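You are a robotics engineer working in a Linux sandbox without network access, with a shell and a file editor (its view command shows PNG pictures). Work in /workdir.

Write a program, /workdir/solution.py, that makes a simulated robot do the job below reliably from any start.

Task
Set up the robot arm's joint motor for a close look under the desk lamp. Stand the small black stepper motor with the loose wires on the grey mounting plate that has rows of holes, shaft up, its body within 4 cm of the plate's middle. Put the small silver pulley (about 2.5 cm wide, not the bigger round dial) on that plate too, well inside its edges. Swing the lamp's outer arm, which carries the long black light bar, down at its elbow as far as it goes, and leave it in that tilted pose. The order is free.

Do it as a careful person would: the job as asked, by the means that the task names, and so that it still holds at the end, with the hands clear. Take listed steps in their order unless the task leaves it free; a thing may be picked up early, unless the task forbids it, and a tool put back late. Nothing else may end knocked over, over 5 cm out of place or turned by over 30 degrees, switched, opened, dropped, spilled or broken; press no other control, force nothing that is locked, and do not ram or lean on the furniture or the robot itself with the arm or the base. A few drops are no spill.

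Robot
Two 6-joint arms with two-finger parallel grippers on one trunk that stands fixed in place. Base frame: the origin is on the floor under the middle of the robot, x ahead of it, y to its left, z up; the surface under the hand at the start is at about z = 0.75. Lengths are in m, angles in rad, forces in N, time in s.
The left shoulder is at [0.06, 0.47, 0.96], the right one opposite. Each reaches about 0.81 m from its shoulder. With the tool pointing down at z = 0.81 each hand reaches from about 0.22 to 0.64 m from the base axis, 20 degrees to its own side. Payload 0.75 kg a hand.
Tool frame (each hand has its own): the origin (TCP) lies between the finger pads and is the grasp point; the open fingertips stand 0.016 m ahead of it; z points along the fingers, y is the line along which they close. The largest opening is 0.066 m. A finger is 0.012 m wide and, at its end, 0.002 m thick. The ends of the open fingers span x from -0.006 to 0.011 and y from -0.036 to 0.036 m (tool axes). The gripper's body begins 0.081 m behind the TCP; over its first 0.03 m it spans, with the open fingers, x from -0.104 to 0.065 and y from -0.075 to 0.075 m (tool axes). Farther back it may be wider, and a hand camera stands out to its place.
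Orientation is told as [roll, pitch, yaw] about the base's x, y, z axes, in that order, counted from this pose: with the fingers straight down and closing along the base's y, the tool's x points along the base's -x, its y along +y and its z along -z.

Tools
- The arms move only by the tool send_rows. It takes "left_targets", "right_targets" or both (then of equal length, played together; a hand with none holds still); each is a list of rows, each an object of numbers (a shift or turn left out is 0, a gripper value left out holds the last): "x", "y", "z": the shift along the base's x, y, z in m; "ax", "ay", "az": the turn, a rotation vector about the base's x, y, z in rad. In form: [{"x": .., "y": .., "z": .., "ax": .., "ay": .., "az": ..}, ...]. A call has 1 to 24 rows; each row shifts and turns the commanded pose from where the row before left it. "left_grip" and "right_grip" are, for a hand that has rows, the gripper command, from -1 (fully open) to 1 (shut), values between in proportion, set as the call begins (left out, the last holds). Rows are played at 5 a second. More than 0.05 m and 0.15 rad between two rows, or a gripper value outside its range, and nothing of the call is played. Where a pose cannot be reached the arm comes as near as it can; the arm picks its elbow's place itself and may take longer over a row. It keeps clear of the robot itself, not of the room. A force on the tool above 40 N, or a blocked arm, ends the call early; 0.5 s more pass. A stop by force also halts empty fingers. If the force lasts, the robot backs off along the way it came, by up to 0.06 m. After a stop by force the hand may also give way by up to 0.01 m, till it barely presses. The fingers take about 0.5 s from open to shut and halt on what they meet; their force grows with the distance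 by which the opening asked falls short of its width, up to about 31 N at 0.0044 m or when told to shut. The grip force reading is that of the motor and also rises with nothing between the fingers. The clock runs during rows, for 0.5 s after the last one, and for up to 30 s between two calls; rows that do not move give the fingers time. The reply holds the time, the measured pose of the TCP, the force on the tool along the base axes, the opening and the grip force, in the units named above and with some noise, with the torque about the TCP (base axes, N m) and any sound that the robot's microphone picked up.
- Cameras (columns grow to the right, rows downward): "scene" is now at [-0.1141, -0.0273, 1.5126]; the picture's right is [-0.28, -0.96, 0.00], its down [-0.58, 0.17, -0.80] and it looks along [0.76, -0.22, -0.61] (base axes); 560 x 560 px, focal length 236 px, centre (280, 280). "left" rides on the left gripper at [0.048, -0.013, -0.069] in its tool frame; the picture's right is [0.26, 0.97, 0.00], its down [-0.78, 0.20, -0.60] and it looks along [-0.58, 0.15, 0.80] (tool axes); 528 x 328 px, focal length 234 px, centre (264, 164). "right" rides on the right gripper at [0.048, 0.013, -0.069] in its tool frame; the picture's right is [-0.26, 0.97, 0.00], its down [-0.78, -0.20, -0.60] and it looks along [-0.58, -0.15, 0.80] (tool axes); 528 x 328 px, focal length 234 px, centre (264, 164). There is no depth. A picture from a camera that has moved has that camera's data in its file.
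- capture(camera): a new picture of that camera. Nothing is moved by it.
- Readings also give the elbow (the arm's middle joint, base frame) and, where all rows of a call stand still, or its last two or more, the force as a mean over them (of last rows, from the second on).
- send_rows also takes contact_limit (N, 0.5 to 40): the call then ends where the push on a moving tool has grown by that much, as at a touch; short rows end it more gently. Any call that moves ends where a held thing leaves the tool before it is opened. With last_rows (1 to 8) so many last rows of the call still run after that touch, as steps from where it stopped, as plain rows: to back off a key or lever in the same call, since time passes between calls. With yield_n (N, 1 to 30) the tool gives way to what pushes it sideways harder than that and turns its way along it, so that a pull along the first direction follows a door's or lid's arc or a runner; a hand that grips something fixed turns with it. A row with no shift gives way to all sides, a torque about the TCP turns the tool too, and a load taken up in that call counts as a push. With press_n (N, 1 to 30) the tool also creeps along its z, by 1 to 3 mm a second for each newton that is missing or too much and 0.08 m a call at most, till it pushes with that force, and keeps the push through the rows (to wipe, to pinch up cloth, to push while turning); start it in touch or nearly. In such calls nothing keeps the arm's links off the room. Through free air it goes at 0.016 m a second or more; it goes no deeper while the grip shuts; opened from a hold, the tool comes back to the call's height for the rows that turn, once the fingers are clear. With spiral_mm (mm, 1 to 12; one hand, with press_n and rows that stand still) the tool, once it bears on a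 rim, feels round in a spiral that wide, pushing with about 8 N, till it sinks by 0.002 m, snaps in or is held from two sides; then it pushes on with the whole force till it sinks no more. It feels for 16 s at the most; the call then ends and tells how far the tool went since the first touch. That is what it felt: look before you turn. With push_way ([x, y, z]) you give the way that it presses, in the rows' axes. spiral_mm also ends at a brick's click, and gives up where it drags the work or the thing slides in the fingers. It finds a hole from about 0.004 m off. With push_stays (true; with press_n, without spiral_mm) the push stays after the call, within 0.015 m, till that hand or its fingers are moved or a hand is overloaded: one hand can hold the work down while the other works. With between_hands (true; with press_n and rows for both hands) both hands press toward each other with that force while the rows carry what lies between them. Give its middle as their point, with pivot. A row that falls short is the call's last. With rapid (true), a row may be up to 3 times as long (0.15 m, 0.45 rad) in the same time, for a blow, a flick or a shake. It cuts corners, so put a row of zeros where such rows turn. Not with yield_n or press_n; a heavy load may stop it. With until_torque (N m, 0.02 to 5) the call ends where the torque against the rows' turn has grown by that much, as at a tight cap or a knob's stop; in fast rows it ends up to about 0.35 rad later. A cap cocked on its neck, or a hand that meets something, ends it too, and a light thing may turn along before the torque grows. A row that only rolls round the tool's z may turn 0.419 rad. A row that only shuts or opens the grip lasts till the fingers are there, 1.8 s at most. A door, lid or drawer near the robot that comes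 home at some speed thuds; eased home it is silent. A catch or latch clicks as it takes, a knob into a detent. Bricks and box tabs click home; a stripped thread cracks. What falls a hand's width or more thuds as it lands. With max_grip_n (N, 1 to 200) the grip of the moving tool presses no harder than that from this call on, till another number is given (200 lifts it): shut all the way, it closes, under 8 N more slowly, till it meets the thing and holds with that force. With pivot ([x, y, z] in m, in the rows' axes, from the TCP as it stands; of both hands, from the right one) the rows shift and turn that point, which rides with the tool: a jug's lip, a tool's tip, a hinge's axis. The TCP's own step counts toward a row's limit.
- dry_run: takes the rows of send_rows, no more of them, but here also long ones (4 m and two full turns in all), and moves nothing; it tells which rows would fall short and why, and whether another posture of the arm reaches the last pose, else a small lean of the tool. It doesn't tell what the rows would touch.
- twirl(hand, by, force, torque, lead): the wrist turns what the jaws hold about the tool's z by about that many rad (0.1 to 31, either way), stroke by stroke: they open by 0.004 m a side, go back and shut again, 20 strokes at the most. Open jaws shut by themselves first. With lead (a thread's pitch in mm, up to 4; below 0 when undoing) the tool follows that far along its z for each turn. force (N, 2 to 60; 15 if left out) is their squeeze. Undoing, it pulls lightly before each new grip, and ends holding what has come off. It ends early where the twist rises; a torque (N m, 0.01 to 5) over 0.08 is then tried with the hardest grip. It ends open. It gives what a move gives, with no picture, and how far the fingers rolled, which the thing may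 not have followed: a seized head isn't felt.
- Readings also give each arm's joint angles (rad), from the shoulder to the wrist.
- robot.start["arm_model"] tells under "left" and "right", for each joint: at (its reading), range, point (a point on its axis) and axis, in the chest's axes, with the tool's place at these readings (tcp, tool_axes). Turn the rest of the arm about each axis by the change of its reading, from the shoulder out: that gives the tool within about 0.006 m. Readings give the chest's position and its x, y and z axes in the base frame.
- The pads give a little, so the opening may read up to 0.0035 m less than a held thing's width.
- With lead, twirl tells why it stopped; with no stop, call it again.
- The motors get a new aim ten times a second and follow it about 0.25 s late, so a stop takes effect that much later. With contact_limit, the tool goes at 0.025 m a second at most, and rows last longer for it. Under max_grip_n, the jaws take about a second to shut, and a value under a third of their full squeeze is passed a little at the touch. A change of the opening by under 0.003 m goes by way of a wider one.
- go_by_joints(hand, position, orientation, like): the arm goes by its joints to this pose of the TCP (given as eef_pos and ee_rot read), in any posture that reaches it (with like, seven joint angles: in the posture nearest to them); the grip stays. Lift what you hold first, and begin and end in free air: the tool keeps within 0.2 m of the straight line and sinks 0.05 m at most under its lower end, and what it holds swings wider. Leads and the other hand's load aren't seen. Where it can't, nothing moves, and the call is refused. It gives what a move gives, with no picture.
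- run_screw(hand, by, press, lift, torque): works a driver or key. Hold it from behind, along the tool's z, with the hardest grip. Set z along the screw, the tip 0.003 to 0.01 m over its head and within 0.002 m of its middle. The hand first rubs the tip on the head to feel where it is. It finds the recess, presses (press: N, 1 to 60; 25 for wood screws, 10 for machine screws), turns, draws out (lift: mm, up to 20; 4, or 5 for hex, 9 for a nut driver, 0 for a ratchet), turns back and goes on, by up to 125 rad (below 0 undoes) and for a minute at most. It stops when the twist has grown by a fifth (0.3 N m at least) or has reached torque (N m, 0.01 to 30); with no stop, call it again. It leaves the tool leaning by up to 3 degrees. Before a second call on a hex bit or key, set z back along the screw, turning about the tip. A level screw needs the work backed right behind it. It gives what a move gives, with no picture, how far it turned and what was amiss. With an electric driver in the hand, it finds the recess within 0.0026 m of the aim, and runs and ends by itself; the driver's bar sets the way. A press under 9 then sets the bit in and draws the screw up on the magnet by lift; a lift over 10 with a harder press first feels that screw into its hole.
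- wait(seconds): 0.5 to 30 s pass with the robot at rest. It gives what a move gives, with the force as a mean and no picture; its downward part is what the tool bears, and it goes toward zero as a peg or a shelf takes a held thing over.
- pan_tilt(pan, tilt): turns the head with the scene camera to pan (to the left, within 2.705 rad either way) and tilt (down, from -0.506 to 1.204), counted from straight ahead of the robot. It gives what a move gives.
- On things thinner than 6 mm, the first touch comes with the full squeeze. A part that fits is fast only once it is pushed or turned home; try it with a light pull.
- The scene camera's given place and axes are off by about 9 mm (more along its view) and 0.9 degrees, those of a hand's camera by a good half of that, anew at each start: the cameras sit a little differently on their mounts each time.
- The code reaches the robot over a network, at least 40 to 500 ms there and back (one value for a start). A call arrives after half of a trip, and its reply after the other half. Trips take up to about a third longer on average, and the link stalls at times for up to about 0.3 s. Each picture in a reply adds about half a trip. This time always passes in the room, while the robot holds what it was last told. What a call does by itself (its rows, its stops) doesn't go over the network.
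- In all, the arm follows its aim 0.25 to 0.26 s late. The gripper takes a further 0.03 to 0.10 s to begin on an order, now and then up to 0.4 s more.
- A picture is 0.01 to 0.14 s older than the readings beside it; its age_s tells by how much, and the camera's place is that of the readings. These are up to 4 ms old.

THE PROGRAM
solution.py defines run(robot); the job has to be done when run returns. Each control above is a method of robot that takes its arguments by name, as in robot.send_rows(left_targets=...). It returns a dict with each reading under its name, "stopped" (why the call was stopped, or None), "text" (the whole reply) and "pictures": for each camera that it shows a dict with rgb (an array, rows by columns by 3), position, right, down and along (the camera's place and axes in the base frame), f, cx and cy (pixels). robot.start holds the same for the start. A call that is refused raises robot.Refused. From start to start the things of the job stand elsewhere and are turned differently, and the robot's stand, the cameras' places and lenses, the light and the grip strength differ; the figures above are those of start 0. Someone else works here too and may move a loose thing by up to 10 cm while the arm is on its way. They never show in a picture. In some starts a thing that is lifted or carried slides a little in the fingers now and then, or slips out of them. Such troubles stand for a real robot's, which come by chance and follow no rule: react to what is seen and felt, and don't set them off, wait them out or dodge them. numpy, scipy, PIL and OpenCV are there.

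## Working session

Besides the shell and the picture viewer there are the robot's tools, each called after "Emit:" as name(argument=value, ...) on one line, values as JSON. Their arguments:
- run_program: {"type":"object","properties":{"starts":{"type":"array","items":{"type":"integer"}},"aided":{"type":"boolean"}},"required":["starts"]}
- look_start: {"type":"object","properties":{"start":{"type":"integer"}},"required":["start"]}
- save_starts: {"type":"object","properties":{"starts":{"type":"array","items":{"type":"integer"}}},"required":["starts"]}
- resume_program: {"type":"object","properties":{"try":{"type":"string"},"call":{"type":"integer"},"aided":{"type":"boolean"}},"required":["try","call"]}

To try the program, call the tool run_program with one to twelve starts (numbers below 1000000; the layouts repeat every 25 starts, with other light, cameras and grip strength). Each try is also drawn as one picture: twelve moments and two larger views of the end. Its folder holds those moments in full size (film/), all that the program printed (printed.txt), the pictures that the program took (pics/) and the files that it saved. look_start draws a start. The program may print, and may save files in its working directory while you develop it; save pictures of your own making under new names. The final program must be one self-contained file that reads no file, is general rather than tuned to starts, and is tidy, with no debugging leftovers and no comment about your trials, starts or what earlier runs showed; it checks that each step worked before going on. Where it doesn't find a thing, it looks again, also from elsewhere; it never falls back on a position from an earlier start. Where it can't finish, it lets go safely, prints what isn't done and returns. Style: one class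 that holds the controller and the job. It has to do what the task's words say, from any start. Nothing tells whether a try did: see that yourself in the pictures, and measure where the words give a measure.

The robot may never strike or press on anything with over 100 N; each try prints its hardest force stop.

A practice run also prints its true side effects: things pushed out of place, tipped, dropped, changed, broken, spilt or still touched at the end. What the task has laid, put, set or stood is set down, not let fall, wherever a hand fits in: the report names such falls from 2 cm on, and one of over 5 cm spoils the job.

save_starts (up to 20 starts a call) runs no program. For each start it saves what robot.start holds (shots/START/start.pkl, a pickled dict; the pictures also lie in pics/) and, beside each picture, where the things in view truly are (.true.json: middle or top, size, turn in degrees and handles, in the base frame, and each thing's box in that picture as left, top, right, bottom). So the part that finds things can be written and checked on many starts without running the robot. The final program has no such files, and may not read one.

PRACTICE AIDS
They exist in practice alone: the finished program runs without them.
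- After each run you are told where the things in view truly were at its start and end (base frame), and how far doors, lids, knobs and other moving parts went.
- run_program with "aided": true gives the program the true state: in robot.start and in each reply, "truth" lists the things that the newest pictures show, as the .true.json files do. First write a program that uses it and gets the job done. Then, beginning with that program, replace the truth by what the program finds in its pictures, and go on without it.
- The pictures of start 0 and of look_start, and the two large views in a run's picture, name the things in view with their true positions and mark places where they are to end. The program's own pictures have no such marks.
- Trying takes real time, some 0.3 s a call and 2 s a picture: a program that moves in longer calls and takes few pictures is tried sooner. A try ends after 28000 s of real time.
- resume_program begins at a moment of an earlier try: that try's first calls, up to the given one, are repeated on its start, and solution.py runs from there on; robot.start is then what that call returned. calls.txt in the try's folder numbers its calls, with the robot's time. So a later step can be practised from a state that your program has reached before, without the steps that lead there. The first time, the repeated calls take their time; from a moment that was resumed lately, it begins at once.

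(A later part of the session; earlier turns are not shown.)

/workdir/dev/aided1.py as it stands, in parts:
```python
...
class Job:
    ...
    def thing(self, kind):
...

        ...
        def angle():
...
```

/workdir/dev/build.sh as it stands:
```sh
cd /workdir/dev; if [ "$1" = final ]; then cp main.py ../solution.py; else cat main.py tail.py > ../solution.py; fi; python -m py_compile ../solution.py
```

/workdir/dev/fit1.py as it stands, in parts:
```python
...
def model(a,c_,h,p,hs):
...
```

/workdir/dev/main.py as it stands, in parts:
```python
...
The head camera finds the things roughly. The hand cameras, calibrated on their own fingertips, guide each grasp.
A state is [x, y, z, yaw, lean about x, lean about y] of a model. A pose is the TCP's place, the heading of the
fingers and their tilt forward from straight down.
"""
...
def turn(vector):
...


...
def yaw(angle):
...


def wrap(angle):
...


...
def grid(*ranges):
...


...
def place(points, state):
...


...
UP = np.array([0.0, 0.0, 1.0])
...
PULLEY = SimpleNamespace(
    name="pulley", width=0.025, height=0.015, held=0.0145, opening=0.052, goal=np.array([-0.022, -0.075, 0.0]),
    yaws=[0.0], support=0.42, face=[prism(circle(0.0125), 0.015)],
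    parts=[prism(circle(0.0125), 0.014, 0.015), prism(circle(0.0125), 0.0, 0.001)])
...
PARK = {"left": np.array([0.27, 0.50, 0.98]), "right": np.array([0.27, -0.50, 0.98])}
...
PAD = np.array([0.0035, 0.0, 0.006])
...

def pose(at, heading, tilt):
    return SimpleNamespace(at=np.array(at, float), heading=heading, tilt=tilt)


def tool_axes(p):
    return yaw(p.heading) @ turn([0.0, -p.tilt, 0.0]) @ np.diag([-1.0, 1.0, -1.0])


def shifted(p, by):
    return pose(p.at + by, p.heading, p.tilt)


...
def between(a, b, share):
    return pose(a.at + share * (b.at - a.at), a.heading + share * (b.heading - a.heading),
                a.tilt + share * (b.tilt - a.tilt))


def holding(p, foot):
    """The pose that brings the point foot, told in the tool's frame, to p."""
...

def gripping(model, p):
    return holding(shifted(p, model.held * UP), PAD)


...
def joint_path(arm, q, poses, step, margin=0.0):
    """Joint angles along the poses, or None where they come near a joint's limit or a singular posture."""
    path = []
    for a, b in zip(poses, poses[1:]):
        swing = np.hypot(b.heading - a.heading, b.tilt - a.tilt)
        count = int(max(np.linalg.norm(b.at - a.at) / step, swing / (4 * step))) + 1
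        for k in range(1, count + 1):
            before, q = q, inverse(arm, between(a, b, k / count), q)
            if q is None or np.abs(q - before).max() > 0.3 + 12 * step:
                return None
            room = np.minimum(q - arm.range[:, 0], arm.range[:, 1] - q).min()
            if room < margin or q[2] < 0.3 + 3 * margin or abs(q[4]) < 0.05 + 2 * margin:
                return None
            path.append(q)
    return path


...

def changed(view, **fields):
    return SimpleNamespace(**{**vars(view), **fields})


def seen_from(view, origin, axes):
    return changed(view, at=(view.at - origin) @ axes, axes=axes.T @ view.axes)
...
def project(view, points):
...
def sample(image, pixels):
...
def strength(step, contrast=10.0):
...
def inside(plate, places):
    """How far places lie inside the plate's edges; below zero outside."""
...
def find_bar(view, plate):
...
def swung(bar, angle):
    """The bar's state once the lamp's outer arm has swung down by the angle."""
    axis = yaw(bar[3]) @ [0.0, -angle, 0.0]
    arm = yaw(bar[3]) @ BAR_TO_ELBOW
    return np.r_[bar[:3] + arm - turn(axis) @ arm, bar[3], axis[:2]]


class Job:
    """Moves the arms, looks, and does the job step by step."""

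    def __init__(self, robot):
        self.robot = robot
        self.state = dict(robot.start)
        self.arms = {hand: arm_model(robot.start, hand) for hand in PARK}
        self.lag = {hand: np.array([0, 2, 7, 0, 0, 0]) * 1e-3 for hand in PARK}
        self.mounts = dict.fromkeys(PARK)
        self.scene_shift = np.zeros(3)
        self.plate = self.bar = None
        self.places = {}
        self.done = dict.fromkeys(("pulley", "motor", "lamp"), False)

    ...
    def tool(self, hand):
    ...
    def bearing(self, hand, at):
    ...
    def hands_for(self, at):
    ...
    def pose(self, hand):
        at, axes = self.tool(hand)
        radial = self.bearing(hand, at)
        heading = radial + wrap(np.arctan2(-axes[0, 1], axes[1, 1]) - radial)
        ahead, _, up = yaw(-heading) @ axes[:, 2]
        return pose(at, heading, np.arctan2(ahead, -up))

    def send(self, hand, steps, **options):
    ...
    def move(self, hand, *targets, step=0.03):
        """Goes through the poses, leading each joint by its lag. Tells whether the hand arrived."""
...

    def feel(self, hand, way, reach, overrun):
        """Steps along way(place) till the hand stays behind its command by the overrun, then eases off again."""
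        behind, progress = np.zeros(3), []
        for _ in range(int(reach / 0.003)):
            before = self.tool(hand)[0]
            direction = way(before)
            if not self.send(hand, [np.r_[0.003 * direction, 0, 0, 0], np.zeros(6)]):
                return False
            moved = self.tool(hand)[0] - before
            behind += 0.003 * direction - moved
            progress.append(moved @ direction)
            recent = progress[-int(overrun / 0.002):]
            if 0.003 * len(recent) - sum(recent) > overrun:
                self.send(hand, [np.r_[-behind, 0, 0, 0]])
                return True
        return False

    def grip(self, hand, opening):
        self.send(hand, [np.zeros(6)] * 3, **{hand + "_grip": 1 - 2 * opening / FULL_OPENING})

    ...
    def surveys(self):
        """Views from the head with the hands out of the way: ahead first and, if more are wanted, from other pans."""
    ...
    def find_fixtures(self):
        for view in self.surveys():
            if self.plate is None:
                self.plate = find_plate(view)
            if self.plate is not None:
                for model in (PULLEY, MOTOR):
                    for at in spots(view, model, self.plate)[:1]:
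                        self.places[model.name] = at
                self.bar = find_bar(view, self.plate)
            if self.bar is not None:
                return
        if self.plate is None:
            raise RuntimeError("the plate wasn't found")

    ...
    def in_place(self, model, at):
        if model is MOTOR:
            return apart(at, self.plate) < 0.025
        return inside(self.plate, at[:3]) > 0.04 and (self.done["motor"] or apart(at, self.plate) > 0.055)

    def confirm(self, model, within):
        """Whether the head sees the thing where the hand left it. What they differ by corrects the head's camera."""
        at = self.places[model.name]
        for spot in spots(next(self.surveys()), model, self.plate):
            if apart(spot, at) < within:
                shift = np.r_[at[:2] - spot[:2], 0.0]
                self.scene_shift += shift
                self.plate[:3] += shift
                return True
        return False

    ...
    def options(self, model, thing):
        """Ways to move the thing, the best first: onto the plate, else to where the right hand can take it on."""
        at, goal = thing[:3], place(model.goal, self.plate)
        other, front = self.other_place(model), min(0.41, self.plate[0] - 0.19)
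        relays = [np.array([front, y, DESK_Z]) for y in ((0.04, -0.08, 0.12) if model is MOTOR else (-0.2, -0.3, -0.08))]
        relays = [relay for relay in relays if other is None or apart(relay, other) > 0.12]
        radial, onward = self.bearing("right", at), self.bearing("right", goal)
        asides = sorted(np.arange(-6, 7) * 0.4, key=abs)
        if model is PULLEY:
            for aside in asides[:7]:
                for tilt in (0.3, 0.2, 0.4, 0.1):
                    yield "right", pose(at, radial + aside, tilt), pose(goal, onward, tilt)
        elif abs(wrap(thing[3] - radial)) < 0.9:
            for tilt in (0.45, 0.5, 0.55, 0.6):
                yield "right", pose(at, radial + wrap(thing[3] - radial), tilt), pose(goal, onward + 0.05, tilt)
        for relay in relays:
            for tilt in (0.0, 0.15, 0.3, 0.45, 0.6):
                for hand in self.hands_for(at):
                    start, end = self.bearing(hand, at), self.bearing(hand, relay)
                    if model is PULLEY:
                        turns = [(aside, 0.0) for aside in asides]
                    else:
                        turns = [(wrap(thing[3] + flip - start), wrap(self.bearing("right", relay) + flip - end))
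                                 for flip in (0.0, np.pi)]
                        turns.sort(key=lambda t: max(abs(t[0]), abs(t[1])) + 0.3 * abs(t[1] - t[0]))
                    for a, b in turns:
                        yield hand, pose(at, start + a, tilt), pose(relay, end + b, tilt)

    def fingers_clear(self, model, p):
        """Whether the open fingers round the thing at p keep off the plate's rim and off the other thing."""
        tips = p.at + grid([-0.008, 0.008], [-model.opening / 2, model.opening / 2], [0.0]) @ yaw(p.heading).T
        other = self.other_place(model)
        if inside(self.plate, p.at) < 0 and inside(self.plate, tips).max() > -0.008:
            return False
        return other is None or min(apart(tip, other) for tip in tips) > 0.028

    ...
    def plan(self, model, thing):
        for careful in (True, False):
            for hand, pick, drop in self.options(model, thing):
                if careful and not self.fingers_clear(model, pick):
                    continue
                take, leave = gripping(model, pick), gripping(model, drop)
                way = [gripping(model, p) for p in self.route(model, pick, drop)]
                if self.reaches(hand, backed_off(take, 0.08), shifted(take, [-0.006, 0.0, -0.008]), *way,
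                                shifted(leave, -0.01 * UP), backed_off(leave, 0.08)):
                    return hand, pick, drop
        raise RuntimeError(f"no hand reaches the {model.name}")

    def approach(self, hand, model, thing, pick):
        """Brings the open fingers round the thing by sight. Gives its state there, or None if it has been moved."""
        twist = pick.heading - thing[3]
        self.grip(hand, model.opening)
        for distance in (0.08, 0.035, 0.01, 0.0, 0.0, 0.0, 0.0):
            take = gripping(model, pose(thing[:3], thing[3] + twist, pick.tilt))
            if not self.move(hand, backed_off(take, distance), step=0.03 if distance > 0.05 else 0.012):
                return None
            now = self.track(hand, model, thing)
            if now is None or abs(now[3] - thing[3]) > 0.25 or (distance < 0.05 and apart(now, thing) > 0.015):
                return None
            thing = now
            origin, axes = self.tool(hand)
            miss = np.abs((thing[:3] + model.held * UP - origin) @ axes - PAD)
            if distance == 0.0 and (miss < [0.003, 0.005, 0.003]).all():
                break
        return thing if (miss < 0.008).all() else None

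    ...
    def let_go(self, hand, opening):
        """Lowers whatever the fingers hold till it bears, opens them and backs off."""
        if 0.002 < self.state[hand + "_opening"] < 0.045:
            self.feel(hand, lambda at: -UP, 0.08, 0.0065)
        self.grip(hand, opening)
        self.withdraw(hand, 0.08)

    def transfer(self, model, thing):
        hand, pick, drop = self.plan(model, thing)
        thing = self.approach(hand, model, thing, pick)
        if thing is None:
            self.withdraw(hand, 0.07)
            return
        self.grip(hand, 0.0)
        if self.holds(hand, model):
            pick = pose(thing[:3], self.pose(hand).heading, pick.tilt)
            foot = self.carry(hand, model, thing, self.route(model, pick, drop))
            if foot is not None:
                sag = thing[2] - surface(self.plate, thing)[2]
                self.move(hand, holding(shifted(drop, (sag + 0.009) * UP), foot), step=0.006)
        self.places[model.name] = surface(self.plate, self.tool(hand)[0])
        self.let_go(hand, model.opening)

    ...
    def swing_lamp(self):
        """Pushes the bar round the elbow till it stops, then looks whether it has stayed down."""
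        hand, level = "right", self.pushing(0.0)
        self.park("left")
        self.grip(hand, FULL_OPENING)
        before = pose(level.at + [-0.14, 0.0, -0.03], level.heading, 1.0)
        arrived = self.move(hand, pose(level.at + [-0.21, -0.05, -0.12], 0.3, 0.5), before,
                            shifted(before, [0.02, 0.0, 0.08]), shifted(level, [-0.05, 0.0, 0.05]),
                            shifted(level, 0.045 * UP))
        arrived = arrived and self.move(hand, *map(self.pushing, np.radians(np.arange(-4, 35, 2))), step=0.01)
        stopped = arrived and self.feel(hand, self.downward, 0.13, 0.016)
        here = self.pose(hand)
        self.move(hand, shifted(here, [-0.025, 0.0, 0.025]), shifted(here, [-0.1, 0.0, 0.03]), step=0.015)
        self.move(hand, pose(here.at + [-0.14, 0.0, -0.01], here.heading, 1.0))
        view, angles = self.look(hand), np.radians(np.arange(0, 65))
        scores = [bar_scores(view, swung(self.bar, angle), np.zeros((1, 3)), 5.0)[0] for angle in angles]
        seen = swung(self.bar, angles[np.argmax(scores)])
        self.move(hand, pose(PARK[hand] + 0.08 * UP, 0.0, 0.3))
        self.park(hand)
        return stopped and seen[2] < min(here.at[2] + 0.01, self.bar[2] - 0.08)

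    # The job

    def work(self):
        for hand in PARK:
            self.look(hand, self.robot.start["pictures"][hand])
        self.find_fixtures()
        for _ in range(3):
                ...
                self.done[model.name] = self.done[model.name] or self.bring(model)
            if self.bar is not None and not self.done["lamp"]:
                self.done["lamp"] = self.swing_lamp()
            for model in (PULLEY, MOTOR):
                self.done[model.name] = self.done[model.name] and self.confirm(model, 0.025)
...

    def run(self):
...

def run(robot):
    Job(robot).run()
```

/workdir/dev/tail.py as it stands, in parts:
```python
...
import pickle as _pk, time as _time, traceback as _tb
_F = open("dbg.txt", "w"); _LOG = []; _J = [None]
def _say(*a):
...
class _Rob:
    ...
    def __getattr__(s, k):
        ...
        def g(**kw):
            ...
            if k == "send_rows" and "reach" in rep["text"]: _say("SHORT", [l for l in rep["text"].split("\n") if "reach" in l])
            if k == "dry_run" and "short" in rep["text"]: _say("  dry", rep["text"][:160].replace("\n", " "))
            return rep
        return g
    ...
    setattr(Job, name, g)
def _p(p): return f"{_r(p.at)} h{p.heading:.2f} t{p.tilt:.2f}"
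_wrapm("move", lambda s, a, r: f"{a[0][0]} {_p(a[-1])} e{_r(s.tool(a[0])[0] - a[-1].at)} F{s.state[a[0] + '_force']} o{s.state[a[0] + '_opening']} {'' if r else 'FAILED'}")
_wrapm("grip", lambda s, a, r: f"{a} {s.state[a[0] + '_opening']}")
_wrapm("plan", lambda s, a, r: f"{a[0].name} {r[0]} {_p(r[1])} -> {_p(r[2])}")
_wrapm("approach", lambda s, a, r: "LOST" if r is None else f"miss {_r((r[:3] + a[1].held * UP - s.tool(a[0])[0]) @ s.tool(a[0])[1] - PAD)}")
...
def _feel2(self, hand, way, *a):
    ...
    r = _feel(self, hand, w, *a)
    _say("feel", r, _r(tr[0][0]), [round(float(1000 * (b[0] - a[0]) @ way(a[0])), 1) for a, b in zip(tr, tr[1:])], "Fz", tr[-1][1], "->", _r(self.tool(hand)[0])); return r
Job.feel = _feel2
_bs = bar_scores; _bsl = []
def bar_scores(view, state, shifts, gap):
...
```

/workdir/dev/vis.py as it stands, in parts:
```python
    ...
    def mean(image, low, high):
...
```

```bash
cd /workdir/dev && python - <<'E'
s=open('main.py').read()
def rep(a,b,n=1):
    global s
    assert s.count(a)==n,(s.count(a),a)
    s=s.replace(a,b)
rep('''A state is [x, y, z, yaw, lean about x, lean about y] of a model. A pose is the TCP's place, the heading of the
fingers and their tilt forward from straight down.''','''A state is [x, y, z, yaw, lean about x, lean about y] of a model. A pose is the TCP's place, the heading of the
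fingers, their tilt forward from straight down and their roll to the side.''')
rep('''def pose(at, heading, tilt):
    return SimpleNamespace(at=np.array(at, float), heading=heading, tilt=tilt)


def tool_axes(p):
    return yaw(p.heading) @ turn([0.0, -p.tilt, 0.0]) @ np.diag([-1.0, 1.0, -1.0])


def shifted(p, by):
    return pose(p.at + by, p.heading, p.tilt)
''','''def pose(at, heading, tilt, roll=0.0):
    return SimpleNamespace(at=np.array(at, float), heading=heading, tilt=tilt, roll=roll)


def changed(record, **fields):
    return SimpleNamespace(**{**vars(record), **fields})


def tool_axes(p):
    return yaw(p.heading) @ turn([p.roll, 0.0, 0.0]) @ turn([0.0, -p.tilt, 0.0]) @ np.diag([-1.0, 1.0, -1.0])


def shifted(p, by):
    return changed(p, at=p.at + by)


def leaning_out(at, heading, angle):
    """The pose in which the hand leans away from the robot's trunk by the angle."""
    return pose(at, heading, -angle * np.cos(heading), angle * np.sin(heading))
''')
rep('''    return pose(a.at + share * (b.at - a.at), a.heading + share * (b.heading - a.heading),
                a.tilt + share * (b.tilt - a.tilt))''','''    return pose(*(first + share * (last - first) for first, last in zip(vars(a).values(), vars(b).values())))''')
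rep('''    return holding(shifted(p, model.held * UP), PAD)''','''    return holding(shifted(p, grip_height(model, p) * UP), PAD)''')
rep('''def gripping(model, p):''','''def grip_height(model, p):
    return model.held + 0.02 * abs(p.roll)


def gripping(model, p):''')
rep('''        swing = np.hypot(b.heading - a.heading, b.tilt - a.tilt)''','''        swing = np.linalg.norm([b.heading - a.heading, b.tilt - a.tilt, b.roll - a.roll])''')
rep('''def changed(view, **fields):
    return SimpleNamespace(**{**vars(view), **fields})


''','')
rep('''goal=np.array([-0.022, -0.075, 0.0])''','''goal=np.array([-0.022, -0.083, 0.0])''')
rep('''        ahead, _, up = yaw(-heading) @ axes[:, 2]
        return pose(at, heading, np.arctan2(ahead, -up))''','''        roll = np.arcsin(axes[2, 1])
        ahead, _, up = axes[:, 2] @ yaw(heading) @ turn([roll, 0.0, 0.0])
        return pose(at, heading, np.arctan2(ahead, -up), roll)''')
a=s.index('    def feel('); b=s.index('    def grip(')
s=s[:a]+'''    def feel(self, hand, way, reach, overrun):
        """Steps down along way(place) till the hand stays above its command by the overrun, then eases off again."""
        behind, held_up = np.zeros(3), 0.0
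        for _ in range(int(reach / 0.003)):
            before = self.tool(hand)[0]
            step = 0.003 * way(before)
            if not self.send(hand, [np.r_[step, 0, 0, 0], np.zeros(6)]):
                return True
            short = before + step - self.tool(hand)[0]
            behind += short
            held_up = max(0.0, held_up - short[2] + 0.25 * step[2])
            if held_up > overrun:
                self.send(hand, [np.r_[-behind, 0, 0, 0]])
                return True
        return False

'''+s[b:]
rep("self.feel(hand, lambda at: -UP, 0.08, 0.0065)","self.feel(hand, lambda at: -UP, 0.08, 0.0045)")
rep('''    return np.r_[bar[:3] + arm - turn(axis) @ arm, bar[3], axis[:2]]
''','''    return np.r_[bar[:3] + arm - turn(axis) @ arm, bar[3], axis[:2]]


def swing_between(before, after, bar):
    """The angle at which the bar has newly appeared in the later of two views, or 0."""
    top = grid(np.arange(-0.016, 0.017, 0.004), np.arange(-0.19, 0.191, 0.005), [0.0055])
    angles = np.radians(np.arange(15, 70))
    points = np.array([place(top, swung(bar, angle)) for angle in angles])
    old, new = (sample(view.lab, project(view, points)) for view in (before, after))
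    scores = strength(np.linalg.norm(new - old, axis=2)).mean(1)
    return angles[scores.argmax()] if scores.max() > 0.2 else 0.0
''')
rep('''        self.plate = self.bar = None
''','''        self.plate = self.bar = self.first_view = None
''')
rep('''                self.bar = find_bar(view, self.plate)
''','''                self.bar, self.first_view = find_bar(view, self.plate), view
''')
rep('''                self.scene_shift += shift
                self.plate[:3] += shift
''','''                for place_seen in (self.scene_shift, self.plate, self.bar, self.first_view.at):
                    place_seen[:3] += shift
''')
rep('''        if self.plate is None:
            raise RuntimeError("the plate wasn't found")''','''        raise RuntimeError("the plate wasn't found" if self.plate is None else "the lamp wasn't found")''')
rep('''            if self.bar is not None and not self.done["lamp"]:
                self.done["lamp"] = self.swing_lamp()
''','''            self.done["lamp"] = self.done["lamp"] or self.swing_lamp()
''')
a=s.index('        stopped = arrived and'); b=s.index('    # The job')
s=s[:a]+'''        stopped = arrived and self.feel(hand, self.downward, 0.13, 0.008)
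        here = self.pose(hand)
        self.move(hand, shifted(here, [-0.025, 0.0, 0.025]), shifted(here, [-0.1, 0.0, 0.03]), step=0.015)
        self.move(hand, pose(here.at + [-0.14, 0.0, -0.01], here.heading, 1.0), pose(PARK[hand] + 0.08 * UP, 0.0, 0.3))
        return swing_between(self.first_view, next(self.surveys()), self.bar) > 0.72 and stopped

'''+s[b:]
rep('''inside(self.plate, at[:3]) > 0.04 and''','''inside(self.plate, at[:3]) > 0.036 and''')
a=s.index('        for relay in relays:\n            for tilt'); b=s.index('    def fingers_clear')
s=s[:a]+'''        for relay in relays:
            for tilt, lean in ((0.0, 0.0), (0.15, 0.0), (0.3, 0.0), (0.45, 0.0), (0.6, 0.0), (0.0, 0.17), (0.0, 0.34)):
                for hand in self.hands_for(at):
                    start, end = self.bearing(hand, at), self.bearing(hand, relay)
                    if model is PULLEY:
                        turns = [(aside, 0.0) for aside in asides]
                    else:
                        turns = [(wrap(thing[3] + flip - start), wrap(self.bearing("right", relay) + flip - end))
                                 for flip in (0.0, np.pi)]
                        turns.sort(key=lambda t: max(abs(t[0]), abs(t[1])) + 0.3 * abs(t[1] - t[0]))
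                    for a, b in turns:
                        pick = leaning_out(at, start + a, lean) if lean else pose(at, start + a, tilt)
                        yield hand, pick, pose(relay, end + b, pick.tilt)

'''+s[b:]
rep('''shifted(take, [-0.006, 0.0, -0.008]), *way,''','''shifted(take, [-0.014 * careful, 0.0, -0.008]), *way,''')
rep('''            take = gripping(model, pose(thing[:3], thing[3] + twist, pick.tilt))''','''            take = gripping(model, changed(pick, at=thing[:3], heading=thing[3] + twist))''')
rep('''(thing[:3] + model.held * UP - origin) @ axes - PAD)''','''(thing[:3] + grip_height(model, pick) * UP - origin) @ axes - PAD)''')
rep('''            pick = pose(thing[:3], self.pose(hand).heading, pick.tilt)''','''            pick = changed(pick, at=thing[:3], heading=self.pose(hand).heading)''')
open('main.py','w').write(s)
t=open('tail.py').read()
a=t.index('_bs = bar_scores'); b=t.index('def run(robot)')
t=t[:a]+'''_sb = swing_between
def swing_between(*a):
    r = _sb(*a); _say("  bar seen at", np.degrees(r)); return r
'''+t[b:]
t=t.replace('''t{p.tilt:.2f}"''','''t{p.tilt:.2f}" + (f" r{p.roll:.2f}" if abs(p.roll) > 0.05 else "")''')
t=t.replace('''_say("  dry", rep["text"][:160].replace("\\n", " "))''','''_DRY.append(rep["text"])''').replace('_LOG = []','_LOG = []; _DRY = []').replace('''{_p(r[1])} -> {_p(r[2])}"''','''{_p(r[1])} -> {_p(r[2])} dry {len(_DRY)} {_DRY.clear() or ''}"''')
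t=t.replace('''[round(float(1000 * (b[0] - a[0]) @ way(a[0])), 1) for a, b in zip(tr, tr[1:])]''','''[round(float(1000 * (a[0] - b[0])[2]), 1) for a, b in zip(tr, tr[1:])]''')
open('tail.py','w').write(t)
E
sh build.sh; python - <<'E'
import sys; sys.path.insert(0,'/workdir/dev')
import main as M, numpy as np
for h in (0,1,-1.7,2.5):
    p=M.leaning_out([0,0,0],h,.3); print(M.tool_axes(p)[:,2].round(3))
E
```

```text
[-0.296  0.    -0.955]
[-0.295 -0.003 -0.956]
[-0.295 -0.001 -0.955]
[-0.295  0.004 -0.956]
```

Emit:
run_program(starts=[6,4,5,7,8,10,11,12], aided=true)

```text
start 6: the program ran to its end; ended at 202 s after 195 calls; force stops 0; side effects: none; picture: runs/011_start6/film.png
truly, at the start (base frame, m): stepper motor middle [0.244, 0.054, 0.766], turned -98.0 degrees; mounting plate top [0.576, -0.097, 0.766], turned -90.0 degrees; large pulley middle [0.246, -0.109, 0.757], turned -52.0 degrees; lamp head middle [0.509, -0.298, 1.253], turned to -25.0 degrees (shut -25.0, open 25.0); nut middle [0.325, -0.615, 0.754], turned -90.0 degrees; bolt middle [0.25, -0.62, 0.759], turned -10.0 degrees; washer middle [0.37, -0.62, 0.751], turned -90.0 degrees; steel parts dish middle [0.31, 0.66, 0.771], turned -90.0 degrees; upper door latch middle [0.679, -0.465, 0.934], turned to 0.0 degrees (shut 0.0, open 90.0); nut middle [0.335, -0.645, 0.754], turned -70.0 degrees; bolt middle [0.24, -0.655, 0.759], turned 7.0 degrees
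truly, at the end (base frame, m): stepper motor middle [0.602, -0.044, 0.782], turned 39.0 degrees; mounting plate top [0.576, -0.097, 0.766], turned -90.0 degrees; large pulley middle [0.549, -0.153, 0.773], turned -159.0 degrees; lamp head middle [0.583, -0.298, 1.104], turned to 25.0 degrees (shut -25.0, open 25.0); bolt middle [0.25, -0.62, 0.759], turned -10.0 degrees; nut middle [0.325, -0.615, 0.754], turned -90.0 degrees; bolt middle [0.24, -0.655, 0.759], turned 7.0 degrees; nut middle [0.335, -0.645, 0.754], turned -70.0 degrees; washer middle [0.37, -0.62, 0.751], turned -90.0 degrees; steel parts dish middle [0.31, 0.66, 0.771], turned -90.0 degrees; run switch middle [0.317, -0.711, 0.794], turned to -22.0 degrees (shut -22.0, open 22.0); washer middle [0.39, -0.65, 0.751], turned -90.0 degrees; motor test jig middle [0.335, -0.76, 0.78], turned -90.0 degrees; test disc middle [0.335, -0.8, 0.822], turned to -0.0 degrees (shut 0.0, open 360.0); supply lead middle [0.52, -0.631, 0.753]; supply lead middle [0.562, -0.616, 0.753]
truly, parts that move: lamp head turns from -25 (shut) to 25 (open) degrees: -25 at the start, -25 to 25 on the way, 25 at the end; upper door latch turns from 0 (shut) to 90 (open) degrees: 0 at the start, 0 to 0 on the way, 0 at the end; kitchen scale tare button slides from 0 (shut) to 2 (open) mm: -0 at the start, -0 to -0 on the way, -0 at the end; test disc turns from 0 (shut) to 360 (open) degrees: -0 at the start, -0 to -0 on the way, -0 at the end; motor shaft turns from 0 (shut) to 360 (open) degrees: 0 at the start, 0 to 0 on the way, 0 at the end; space key slides from 0 (shut) to 4 (open) mm: -0 at the start, -0 to -0 on the way, -0 at the end; ctrl key slides from 0 (shut) to 4 (open) mm: -0 at the start, -0 to -0 on the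 way, -0 at the end; shift key slides from 0 (shut) to 4 (open) mm: -0 at the start, -0 to -0 on the way, -0 at the end
Done.

start 4: the program ran to its end; ended at 212 s after 140 calls; force stops 0; side effects: none; picture: runs/011_start4/film.png
truly, at the start (base frame, m): stepper motor middle [0.308, 0.104, 0.766], turned -150.0 degrees; mounting plate top [0.626, -0.147, 0.766], turned -90.0 degrees; large pulley middle [0.388, -0.268, 0.757], turned 47.0 degrees; lamp head middle [0.559, -0.348, 1.253], turned to -25.0 degrees (shut -25.0, open 25.0); steel parts dish middle [0.36, 0.61, 0.771], turned -90.0 degrees; bolt middle [0.3, -0.67, 0.759], turned -10.0 degrees
truly, at the end (base frame, m): stepper motor middle [0.656, -0.102, 0.782], turned 34.0 degrees; mounting plate top [0.626, -0.147, 0.766], turned -90.0 degrees; large pulley middle [0.622, -0.232, 0.773], turned 36.0 degrees; lamp head middle [0.635, -0.348, 1.107], turned to 25.0 degrees (shut -25.0, open 25.0); steel parts dish middle [0.36, 0.61, 0.771], turned -90.0 degrees; bolt middle [0.3, -0.67, 0.759], turned -10.0 degrees; nut middle [0.375, -0.665, 0.754], turned -90.0 degrees; bolt middle [0.29, -0.705, 0.759], turned 7.0 degrees; nut middle [0.385, -0.695, 0.754], turned -70.0 degrees; washer middle [0.42, -0.67, 0.751], turned -90.0 degrees; run switch middle [0.367, -0.761, 0.794], turned to -22.0 degrees (shut -22.0, open 22.0); kitchen scale tare button middle [0.284, 0.755, 0.769], slid to -0.0 (shut 0.0, open 0.002); motor test jig middle [0.385, -0.81, 0.78], turned -90.0 degrees; test disc middle [0.385, -0.85, 0.822], turned to -0.0 degrees (shut 0.0, open 360.0); kitchen scale middle [0.37, 0.81, 0.759], turned -90.0 degrees; supply lead middle [0.57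, -0.681, 0.753]
truly, parts that move: lamp head turns from -25 (shut) to 25 (open) degrees: -25 at the start, -25 to 25 on the way, 25 at the end; kitchen scale tare button slides from 0 (shut) to 2 (open) mm: -0 at the start, -0 to -0 on the way, -0 at the end; test disc turns from 0 (shut) to 360 (open) degrees: -0 at the start, -0 to -0 on the way, -0 at the end; down arrow key slides from 0 (shut) to 4 (open) mm: -0 at the start, -0 to -0 on the way, -0 at the end; right arrow key slides from 0 (shut) to 4 (open) mm: -0 at the start, -0 to -0 on the way, -0 at the end; upper door latch turns from 0 (shut) to 90 (open) degrees: 0 at the start, 0 to 0 on the way, 0 at the end; up arrow key slides from 0 (shut) to 4 (open) mm: -0 at the start, -0 to -0 on the way, -0 at the end; left arrow key slides from 0 (shut) to 4 (open) mm: -0 at the start, -0 to -0 on the way, -0 at the end
Done.

start 5: the program ran to its end; ended at 166 s after 121 calls; force stops 0; side effects: none; picture: runs/011_start5/film.png
truly, at the start (base frame, m): stepper motor middle [0.326, 0.137, 0.766], turned 73.0 degrees; mounting plate top [0.626, -0.097, 0.766], turned -90.0 degrees; large pulley middle [0.345, -0.177, 0.757], turned -114.0 degrees; lamp head middle [0.559, -0.298, 1.253], turned to -25.0 degrees (shut -25.0, open 25.0); bolt middle [0.3, -0.62, 0.759], turned -10.0 degrees; nut middle [0.375, -0.615, 0.754], turned -90.0 degrees; steel parts dish middle [0.36, 0.66, 0.771], turned -90.0 degrees; run switch middle [0.367, -0.711, 0.794], turned to -22.0 degrees (shut -22.0, open 22.0); bolt middle [0.29, -0.655, 0.759], turned 7.0 degrees
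truly, at the end (base frame, m): stepper motor middle [0.666, -0.063, 0.782], turned 33.0 degrees; mounting plate top [0.626, -0.097, 0.766], turned -90.0 degrees; large pulley middle [0.598, -0.197, 0.773], turned -145.0 degrees; lamp head middle [0.633, -0.298, 1.104], turned to 25.0 degrees (shut -25.0, open 25.0); bolt middle [0.3, -0.62, 0.759], turned -10.0 degrees; bolt middle [0.29, -0.655, 0.759], turned 7.0 degrees; nut middle [0.375, -0.615, 0.754], turned -90.0 degrees; washer middle [0.42, -0.62, 0.751], turned -90.0 degrees; steel parts dish middle [0.36, 0.66, 0.771], turned -90.0 degrees; washer middle [0.44, -0.65, 0.751], turned -90.0 degrees; motor test jig middle [0.385, -0.76, 0.78], turned -90.0 degrees; test disc middle [0.385, -0.8, 0.822], turned to -0.0 degrees (shut 0.0, open 360.0); supply lead middle [0.57, -0.631, 0.753]; supply lead middle [0.612, -0.616, 0.753]; crumpled tissue middle [0.628, 0.347, 0.764]
truly, parts that move: lamp head turns from -25 (shut) to 25 (open) degrees: -25 at the start, -25 to 25 on the way, 25 at the end; run switch turns from -22 (shut) to 22 (open) degrees: -22 at the start, -22 to -22 on the way, -22 at the end; kitchen scale tare button slides from 0 (shut) to 2 (open) mm: -0 at the start, -0 to -0 on the way, -0 at the end; test disc turns from 0 (shut) to 360 (open) degrees: -0 at the start, -0 to -0 on the way, -0 at the end; system key slides from 0 (shut) to 4 (open) mm: -0 at the start, -0 to -0 on the way, -0 at the end; right alt key slides from 0 (shut) to 4 (open) mm: -0 at the start, -0 to -0 on the way, -0 at the end; down arrow key slides from 0 (shut) to 4 (open) mm: -0 at the start, -0 to -0 on the way, -0 at the end; right arrow key slides from 0 (shut) to 4 (open) mm: -0 at the start,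 -0 to -0 on the way, -0 at the end
Done.

start 7: the program ran to its end; ended at 191 s after 137 calls; force stops 0; side effects: none; picture: runs/011_start7/film.png
truly, at the start (base frame, m): stepper motor middle [0.424, 0.133, 0.766], turned -46.0 degrees; mounting plate top [0.626, -0.097, 0.766], turned -90.0 degrees; large pulley middle [0.447, -0.283, 0.757], turned 13.0 degrees; lamp head middle [0.559, -0.298, 1.253], turned to -25.0 degrees (shut -25.0, open 25.0); bolt middle [0.3, -0.62, 0.759], turned -10.0 degrees; nut middle [0.375, -0.615, 0.754], turned -90.0 degrees; run switch middle [0.367, -0.711, 0.794], turned to -22.0 degrees (shut -22.0, open 22.0); bolt middle [0.29, -0.655, 0.759], turned 7.0 degrees; steel parts dish middle [0.36, 0.66, 0.771], turned -90.0 degrees; nut middle [0.385, -0.645, 0.754], turned -70.0 degrees
truly, at the end (base frame, m): stepper motor middle [0.66, -0.051, 0.782], turned 38.0 degrees; mounting plate top [0.626, -0.097, 0.766], turned -90.0 degrees; large pulley middle [0.592, -0.162, 0.773], turned 20.0 degrees; lamp head middle [0.633, -0.298, 1.104], turned to 25.0 degrees (shut -25.0, open 25.0); bolt middle [0.3, -0.62, 0.759], turned -10.0 degrees; bolt middle [0.29, -0.655, 0.759], turned 7.0 degrees; nut middle [0.375, -0.615, 0.754], turned -90.0 degrees; run switch middle [0.367, -0.711, 0.794], turned to -22.0 degrees (shut -22.0, open 22.0); washer middle [0.42, -0.62, 0.751], turned -90.0 degrees; washer middle [0.44, -0.65, 0.751], turned -90.0 degrees; motor test jig middle [0.385, -0.76, 0.78], turned -90.0 degrees; test disc middle [0.385, -0.8, 0.822], turned to -0.0 degrees (shut 0.0, open 360.0); supply lead middle [0.57, -0.631, 0.753]; supply lead middle [0.612, -0.616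, 0.753]
truly, parts that move: lamp head turns from -25 (shut) to 25 (open) degrees: -25 at the start, -25 to 25 on the way, 25 at the end; run switch turns from -22 (shut) to 22 (open) degrees: -22 at the start, -22 to -22 on the way, -22 at the end; kitchen scale tare button slides from 0 (shut) to 2 (open) mm: -0 at the start, -0 to -0 on the way, -0 at the end; motor shaft turns from 0 (shut) to 360 (open) degrees: 0 at the start, 0 to 0 on the way, 0 at the end; test disc turns from 0 (shut) to 360 (open) degrees: -0 at the start, -0 to -0 on the way, -0 at the end; right arrow key slides from 0 (shut) to 4 (open) mm: -0 at the start, -0 to -0 on the way, -0 at the end; down arrow key slides from 0 (shut) to 4 (open) mm: -0 at the start, -0 to -0 on the way, -0 at the end; left arrow key slides from 0 (shut) to 4 (open) mm: -0 at the start, -0 to -0 on the way, -0 at the end
Done.

start 8: the program ran to its end; ended at 243 s after 179 calls; force stops 0; side effects: none; picture: runs/011_start8/film.png
truly, at the start (base frame, m): stepper motor middle [0.325, 0.075, 0.766], turned -66.0 degrees; mounting plate top [0.626, -0.097, 0.766], turned -90.0 degrees; large pulley middle [0.481, -0.268, 0.757], turned -134.0 degrees; lamp head middle [0.559, -0.298, 1.253], turned to -25.0 degrees (shut -25.0, open 25.0); bolt middle [0.3, -0.62, 0.759], turned -10.0 degrees; nut middle [0.375, -0.615, 0.754], turned -90.0 degrees; bolt middle [0.29, -0.655, 0.759], turned 7.0 degrees; steel parts dish middle [0.36, 0.66, 0.771], turned -90.0 degrees; nut middle [0.385, -0.645, 0.754], turned -70.0 degrees
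truly, at the end (base frame, m): stepper motor middle [0.66, -0.049, 0.782], turned 37.0 degrees; mounting plate top [0.626, -0.097, 0.766], turned -90.0 degrees; large pulley middle [0.603, -0.151, 0.773], turned -89.0 degrees; lamp head middle [0.633, -0.298, 1.104], turned to 25.0 degrees (shut -25.0, open 25.0); bolt middle [0.3, -0.62, 0.759], turned -10.0 degrees; bolt middle [0.29, -0.655, 0.759], turned 7.0 degrees; nut middle [0.375, -0.615, 0.754], turned -90.0 degrees; nut middle [0.385, -0.645, 0.754], turned -70.0 degrees; run switch middle [0.367, -0.711, 0.794], turned to -22.0 degrees (shut -22.0, open 22.0); washer middle [0.42, -0.62, 0.751], turned -90.0 degrees; washer middle [0.44, -0.65, 0.751], turned -90.0 degrees; motor test jig middle [0.385, -0.76, 0.78], turned -90.0 degrees; test disc middle [0.385, -0.8, 0.822], turned to -0.0 degrees (shut 0.0, open 360.0); supply lead middle [0.57, -0.631, 0.753]; supply lead middle [0.612, -0.616, 0.753]
truly, parts that move: lamp head turns from -25 (shut) to 25 (open) degrees: -25 at the start, -25 to 25 on the way, 25 at the end; kitchen scale tare button slides from 0 (shut) to 2 (open) mm: -0 at the start, -0 to -0 on the way, -0 at the end; test disc turns from 0 (shut) to 360 (open) degrees: -0 at the start, -0 to -0 on the way, -0 at the end; right shift key slides from 0 (shut) to 4 (open) mm: -0 at the start, -0 to -0 on the way, -0 at the end; enter key slides from 0 (shut) to 4 (open) mm: -0 at the start, -0 to -0 on the way, -0 at the end; space key slides from 0 (shut) to 4 (open) mm: -0 at the start, -0 to -0 on the way, -0 at the end; page up key slides from 0 (shut) to 4 (open) mm: -0 at the start, -0 to -0 on the way, -0 at the end; right arrow key slides from 0 (shut) to 4 (open) mm: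 -0 at the start, -0 to -0 on the way, -0 at the end
Done.

start 10: the program ran to its end; ended at 176 s after 136 calls; force stops 1, the hardest at 40 N; side effects: none; picture: runs/011_start10/film.png
truly, at the start (base frame, m): stepper motor middle [0.444, 0.139, 0.766], turned -37.0 degrees; mounting plate top [0.626, -0.097, 0.766], turned -90.0 degrees; large pulley middle [0.404, -0.161, 0.757], turned -74.0 degrees; lamp head middle [0.559, -0.298, 1.253], turned to -25.0 degrees (shut -25.0, open 25.0); bolt middle [0.3, -0.62, 0.759], turned -10.0 degrees; nut middle [0.375, -0.615, 0.754], turned -90.0 degrees; steel parts dish middle [0.36, 0.66, 0.771], turned -90.0 degrees; bolt middle [0.29, -0.655, 0.759], turned 7.0 degrees; nut middle [0.385, -0.645, 0.754], turned -70.0 degrees
truly, at the end (base frame, m): stepper motor middle [0.662, -0.064, 0.782], turned 36.0 degrees; mounting plate top [0.626, -0.097, 0.766], turned -90.0 degrees; large pulley middle [0.606, -0.177, 0.773], turned -93.0 degrees; lamp head middle [0.634, -0.298, 1.105], turned to 25.0 degrees (shut -25.0, open 25.0); bolt middle [0.3, -0.62, 0.759], turned -10.0 degrees; bolt middle [0.29, -0.655, 0.759], turned 7.0 degrees; nut middle [0.375, -0.615, 0.754], turned -90.0 degrees; nut middle [0.385, -0.645, 0.754], turned -70.0 degrees; steel parts dish middle [0.36, 0.66, 0.771], turned -90.0 degrees; washer middle [0.42, -0.62, 0.751], turned -90.0 degrees; washer middle [0.44, -0.65, 0.751], turned -90.0 degrees; motor test jig middle [0.385, -0.76, 0.78], turned -90.0 degrees; test disc middle [0.385, -0.8, 0.822], turned to -0.0 degrees (shut 0.0, open 360.0); supply lead middle [0.57, -0.631, 0.753]; supply lead middle [0.612, -0.616, 0.753]; kitchen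 scale middle [0.37, 0.86, 0.759], turned -90.0 degrees
truly, parts that move: lamp head turns from -25 (shut) to 25 (open) degrees: -25 at the start, -25 to 25 on the way, 25 at the end; kitchen scale tare button slides from 0 (shut) to 2 (open) mm: -0 at the start, -0 to -0 on the way, -0 at the end; motor shaft turns from 0 (shut) to 360 (open) degrees: 0 at the start, 0 to 0 on the way, 0 at the end; test disc turns from 0 (shut) to 360 (open) degrees: -0 at the start, -0 to -0 on the way, -0 at the end; down arrow key slides from 0 (shut) to 4 (open) mm: -0 at the start, -0 to -0 on the way, -0 at the end; right arrow key slides from 0 (shut) to 4 (open) mm: -0 at the start, -0 to -0 on the way, -0 at the end; space key slides from 0 (shut) to 4 (open) mm: -0 at the start, -0 to -0 on the way, -0 at the end; right shift key slides from 0 (shut) to 4 (open) mm: -0 at the start, -0 to -0 on the way, -0 at the end
Done.

start 11: the program ran to its end; ended at 176 s after 137 calls; force stops 0; side effects: none; picture: runs/011_start11/film.png
truly, at the start (base frame, m): stepper motor middle [0.445, 0.166, 0.766], turned 44.0 degrees; mounting plate top [0.626, -0.097, 0.766], turned -90.0 degrees; large pulley middle [0.336, -0.301, 0.757], turned 121.0 degrees; lamp head middle [0.559, -0.298, 1.253], turned to -25.0 degrees (shut -25.0, open 25.0); bolt middle [0.3, -0.62, 0.759], turned -10.0 degrees; nut middle [0.375, -0.615, 0.754], turned -90.0 degrees; bolt middle [0.29, -0.655, 0.759], turned 7.0 degrees; steel parts dish middle [0.36, 0.66, 0.771], turned -90.0 degrees; nut middle [0.385, -0.645, 0.754], turned -70.0 degrees
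truly, at the end (base frame, m): stepper motor middle [0.662, -0.05, 0.782], turned 41.0 degrees; mounting plate top [0.626, -0.097, 0.766], turned -90.0 degrees; large pulley middle [0.6, -0.177, 0.773], turned 114.0 degrees; lamp head middle [0.633, -0.298, 1.104], turned to 25.0 degrees (shut -25.0, open 25.0); bolt middle [0.3, -0.62, 0.759], turned -10.0 degrees; bolt middle [0.29, -0.655, 0.759], turned 7.0 degrees; nut middle [0.375, -0.615, 0.754], turned -90.0 degrees; nut middle [0.385, -0.645, 0.754], turned -70.0 degrees; run switch middle [0.367, -0.711, 0.794], turned to -22.0 degrees (shut -22.0, open 22.0); washer middle [0.42, -0.62, 0.751], turned -90.0 degrees; steel parts dish middle [0.36, 0.66, 0.771], turned -90.0 degrees; washer middle [0.44, -0.65, 0.751], turned -90.0 degrees; motor test jig middle [0.385, -0.76, 0.78], turned -90.0 degrees; test disc middle [0.385, -0.8, 0.822], turned to -0.0 degrees (shut 0.0, open 360.0); supply lead middle [0.57, -0.631, 0.753]; supply lead middle [0.612, -0.616, 0.753]
truly, parts that move: lamp head turns from -25 (shut) to 25 (open) degrees: -25 at the start, -25 to 25 on the way, 25 at the end; kitchen scale tare button slides from 0 (shut) to 2 (open) mm: -0 at the start, -0 to -0 on the way, -0 at the end; motor shaft turns from 0 (shut) to 360 (open) degrees: 0 at the start, 0 to 0 on the way, 0 at the end; test disc turns from 0 (shut) to 360 (open) degrees: -0 at the start, -0 to -0 on the way, -0 at the end; lower door latch turns from 0 (shut) to 90 (open) degrees: -0 at the start, -0 to -0 on the way, -0 at the end; right arrow key slides from 0 (shut) to 4 (open) mm: -0 at the start, -0 to -0 on the way, -0 at the end; down arrow key slides from 0 (shut) to 4 (open) mm: -0 at the start, -0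 to -0 on the way, -0 at the end; menu key slides from 0 (shut) to 4 (open) mm: -0 at the start, -0 to -0 on the way, -0 at the end
Done.

start 12: the program ran to its end; ended at 190 s after 142 calls; force stops 0; side effects: none; picture: runs/011_start12/film.png
truly, at the start (base frame, m): stepper motor middle [0.462, -0.043, 0.766], turned -85.0 degrees; mounting plate top [0.626, -0.097, 0.766], turned -90.0 degrees; large pulley middle [0.367, -0.134, 0.757], turned -170.0 degrees; lamp head middle [0.559, -0.298, 1.253], turned to -25.0 degrees (shut -25.0, open 25.0); bolt middle [0.3, -0.62, 0.759], turned -10.0 degrees; nut middle [0.375, -0.615, 0.754], turned -90.0 degrees; bolt middle [0.29, -0.655, 0.759], turned 7.0 degrees; steel parts dish middle [0.36, 0.66, 0.771], turned -90.0 degrees; nut middle [0.385, -0.645, 0.754], turned -70.0 degrees
truly, at the end (base frame, m): stepper motor middle [0.663, -0.06, 0.782], turned 34.0 degrees; mounting plate top [0.626, -0.097, 0.766], turned -90.0 degrees; large pulley middle [0.607, -0.176, 0.773], turned 169.0 degrees; lamp head middle [0.633, -0.298, 1.104], turned to 25.0 degrees (shut -25.0, open 25.0); bolt middle [0.3, -0.62, 0.759], turned -10.0 degrees; bolt middle [0.29, -0.655, 0.759], turned 7.0 degrees; nut middle [0.375, -0.615, 0.754], turned -90.0 degrees; nut middle [0.385, -0.645, 0.754], turned -70.0 degrees; steel parts dish middle [0.36, 0.66, 0.771], turned -90.0 degrees; washer middle [0.42, -0.62, 0.751], turned -90.0 degrees; washer middle [0.44, -0.65, 0.751], turned -90.0 degrees; motor test jig middle [0.385, -0.76, 0.78], turned -90.0 degrees; test disc middle [0.385, -0.8, 0.822], turned to -0.0 degrees (shut 0.0, open 360.0); supply lead middle [0.57, -0.631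, 0.753]; supply lead middle [0.612, -0.616, 0.753]
truly, parts that move: lamp head turns from -25 (shut) to 25 (open) degrees: -25 at the start, -25 to 25 on the way, 25 at the end; kitchen scale tare button slides from 0 (shut) to 2 (open) mm: -0 at the start, -0 to -0 on the way, -0 at the end; test disc turns from 0 (shut) to 360 (open) degrees: -0 at the start, -0 to -0 on the way, -0 at the end; motor shaft turns from 0 (shut) to 360 (open) degrees: 0 at the start, 0 to 0 on the way, 0 at the end; left arrow key slides from 0 (shut) to 4 (open) mm: -0 at the start, -0 to -0 on the way, -0 at the end; down arrow key slides from 0 (shut) to 4 (open) mm: -0 at the start, -0 to -0 on the way, -0 at the end; space key slides from 0 (shut) to 4 (open) mm: -0 at the start, -0 to -0 on the way, -0 at the end; right arrow key slides from 0 (shut) to 4 (open) mm: -0 at the start, -0 to -0 on the way, -0 at the end
Done.
```

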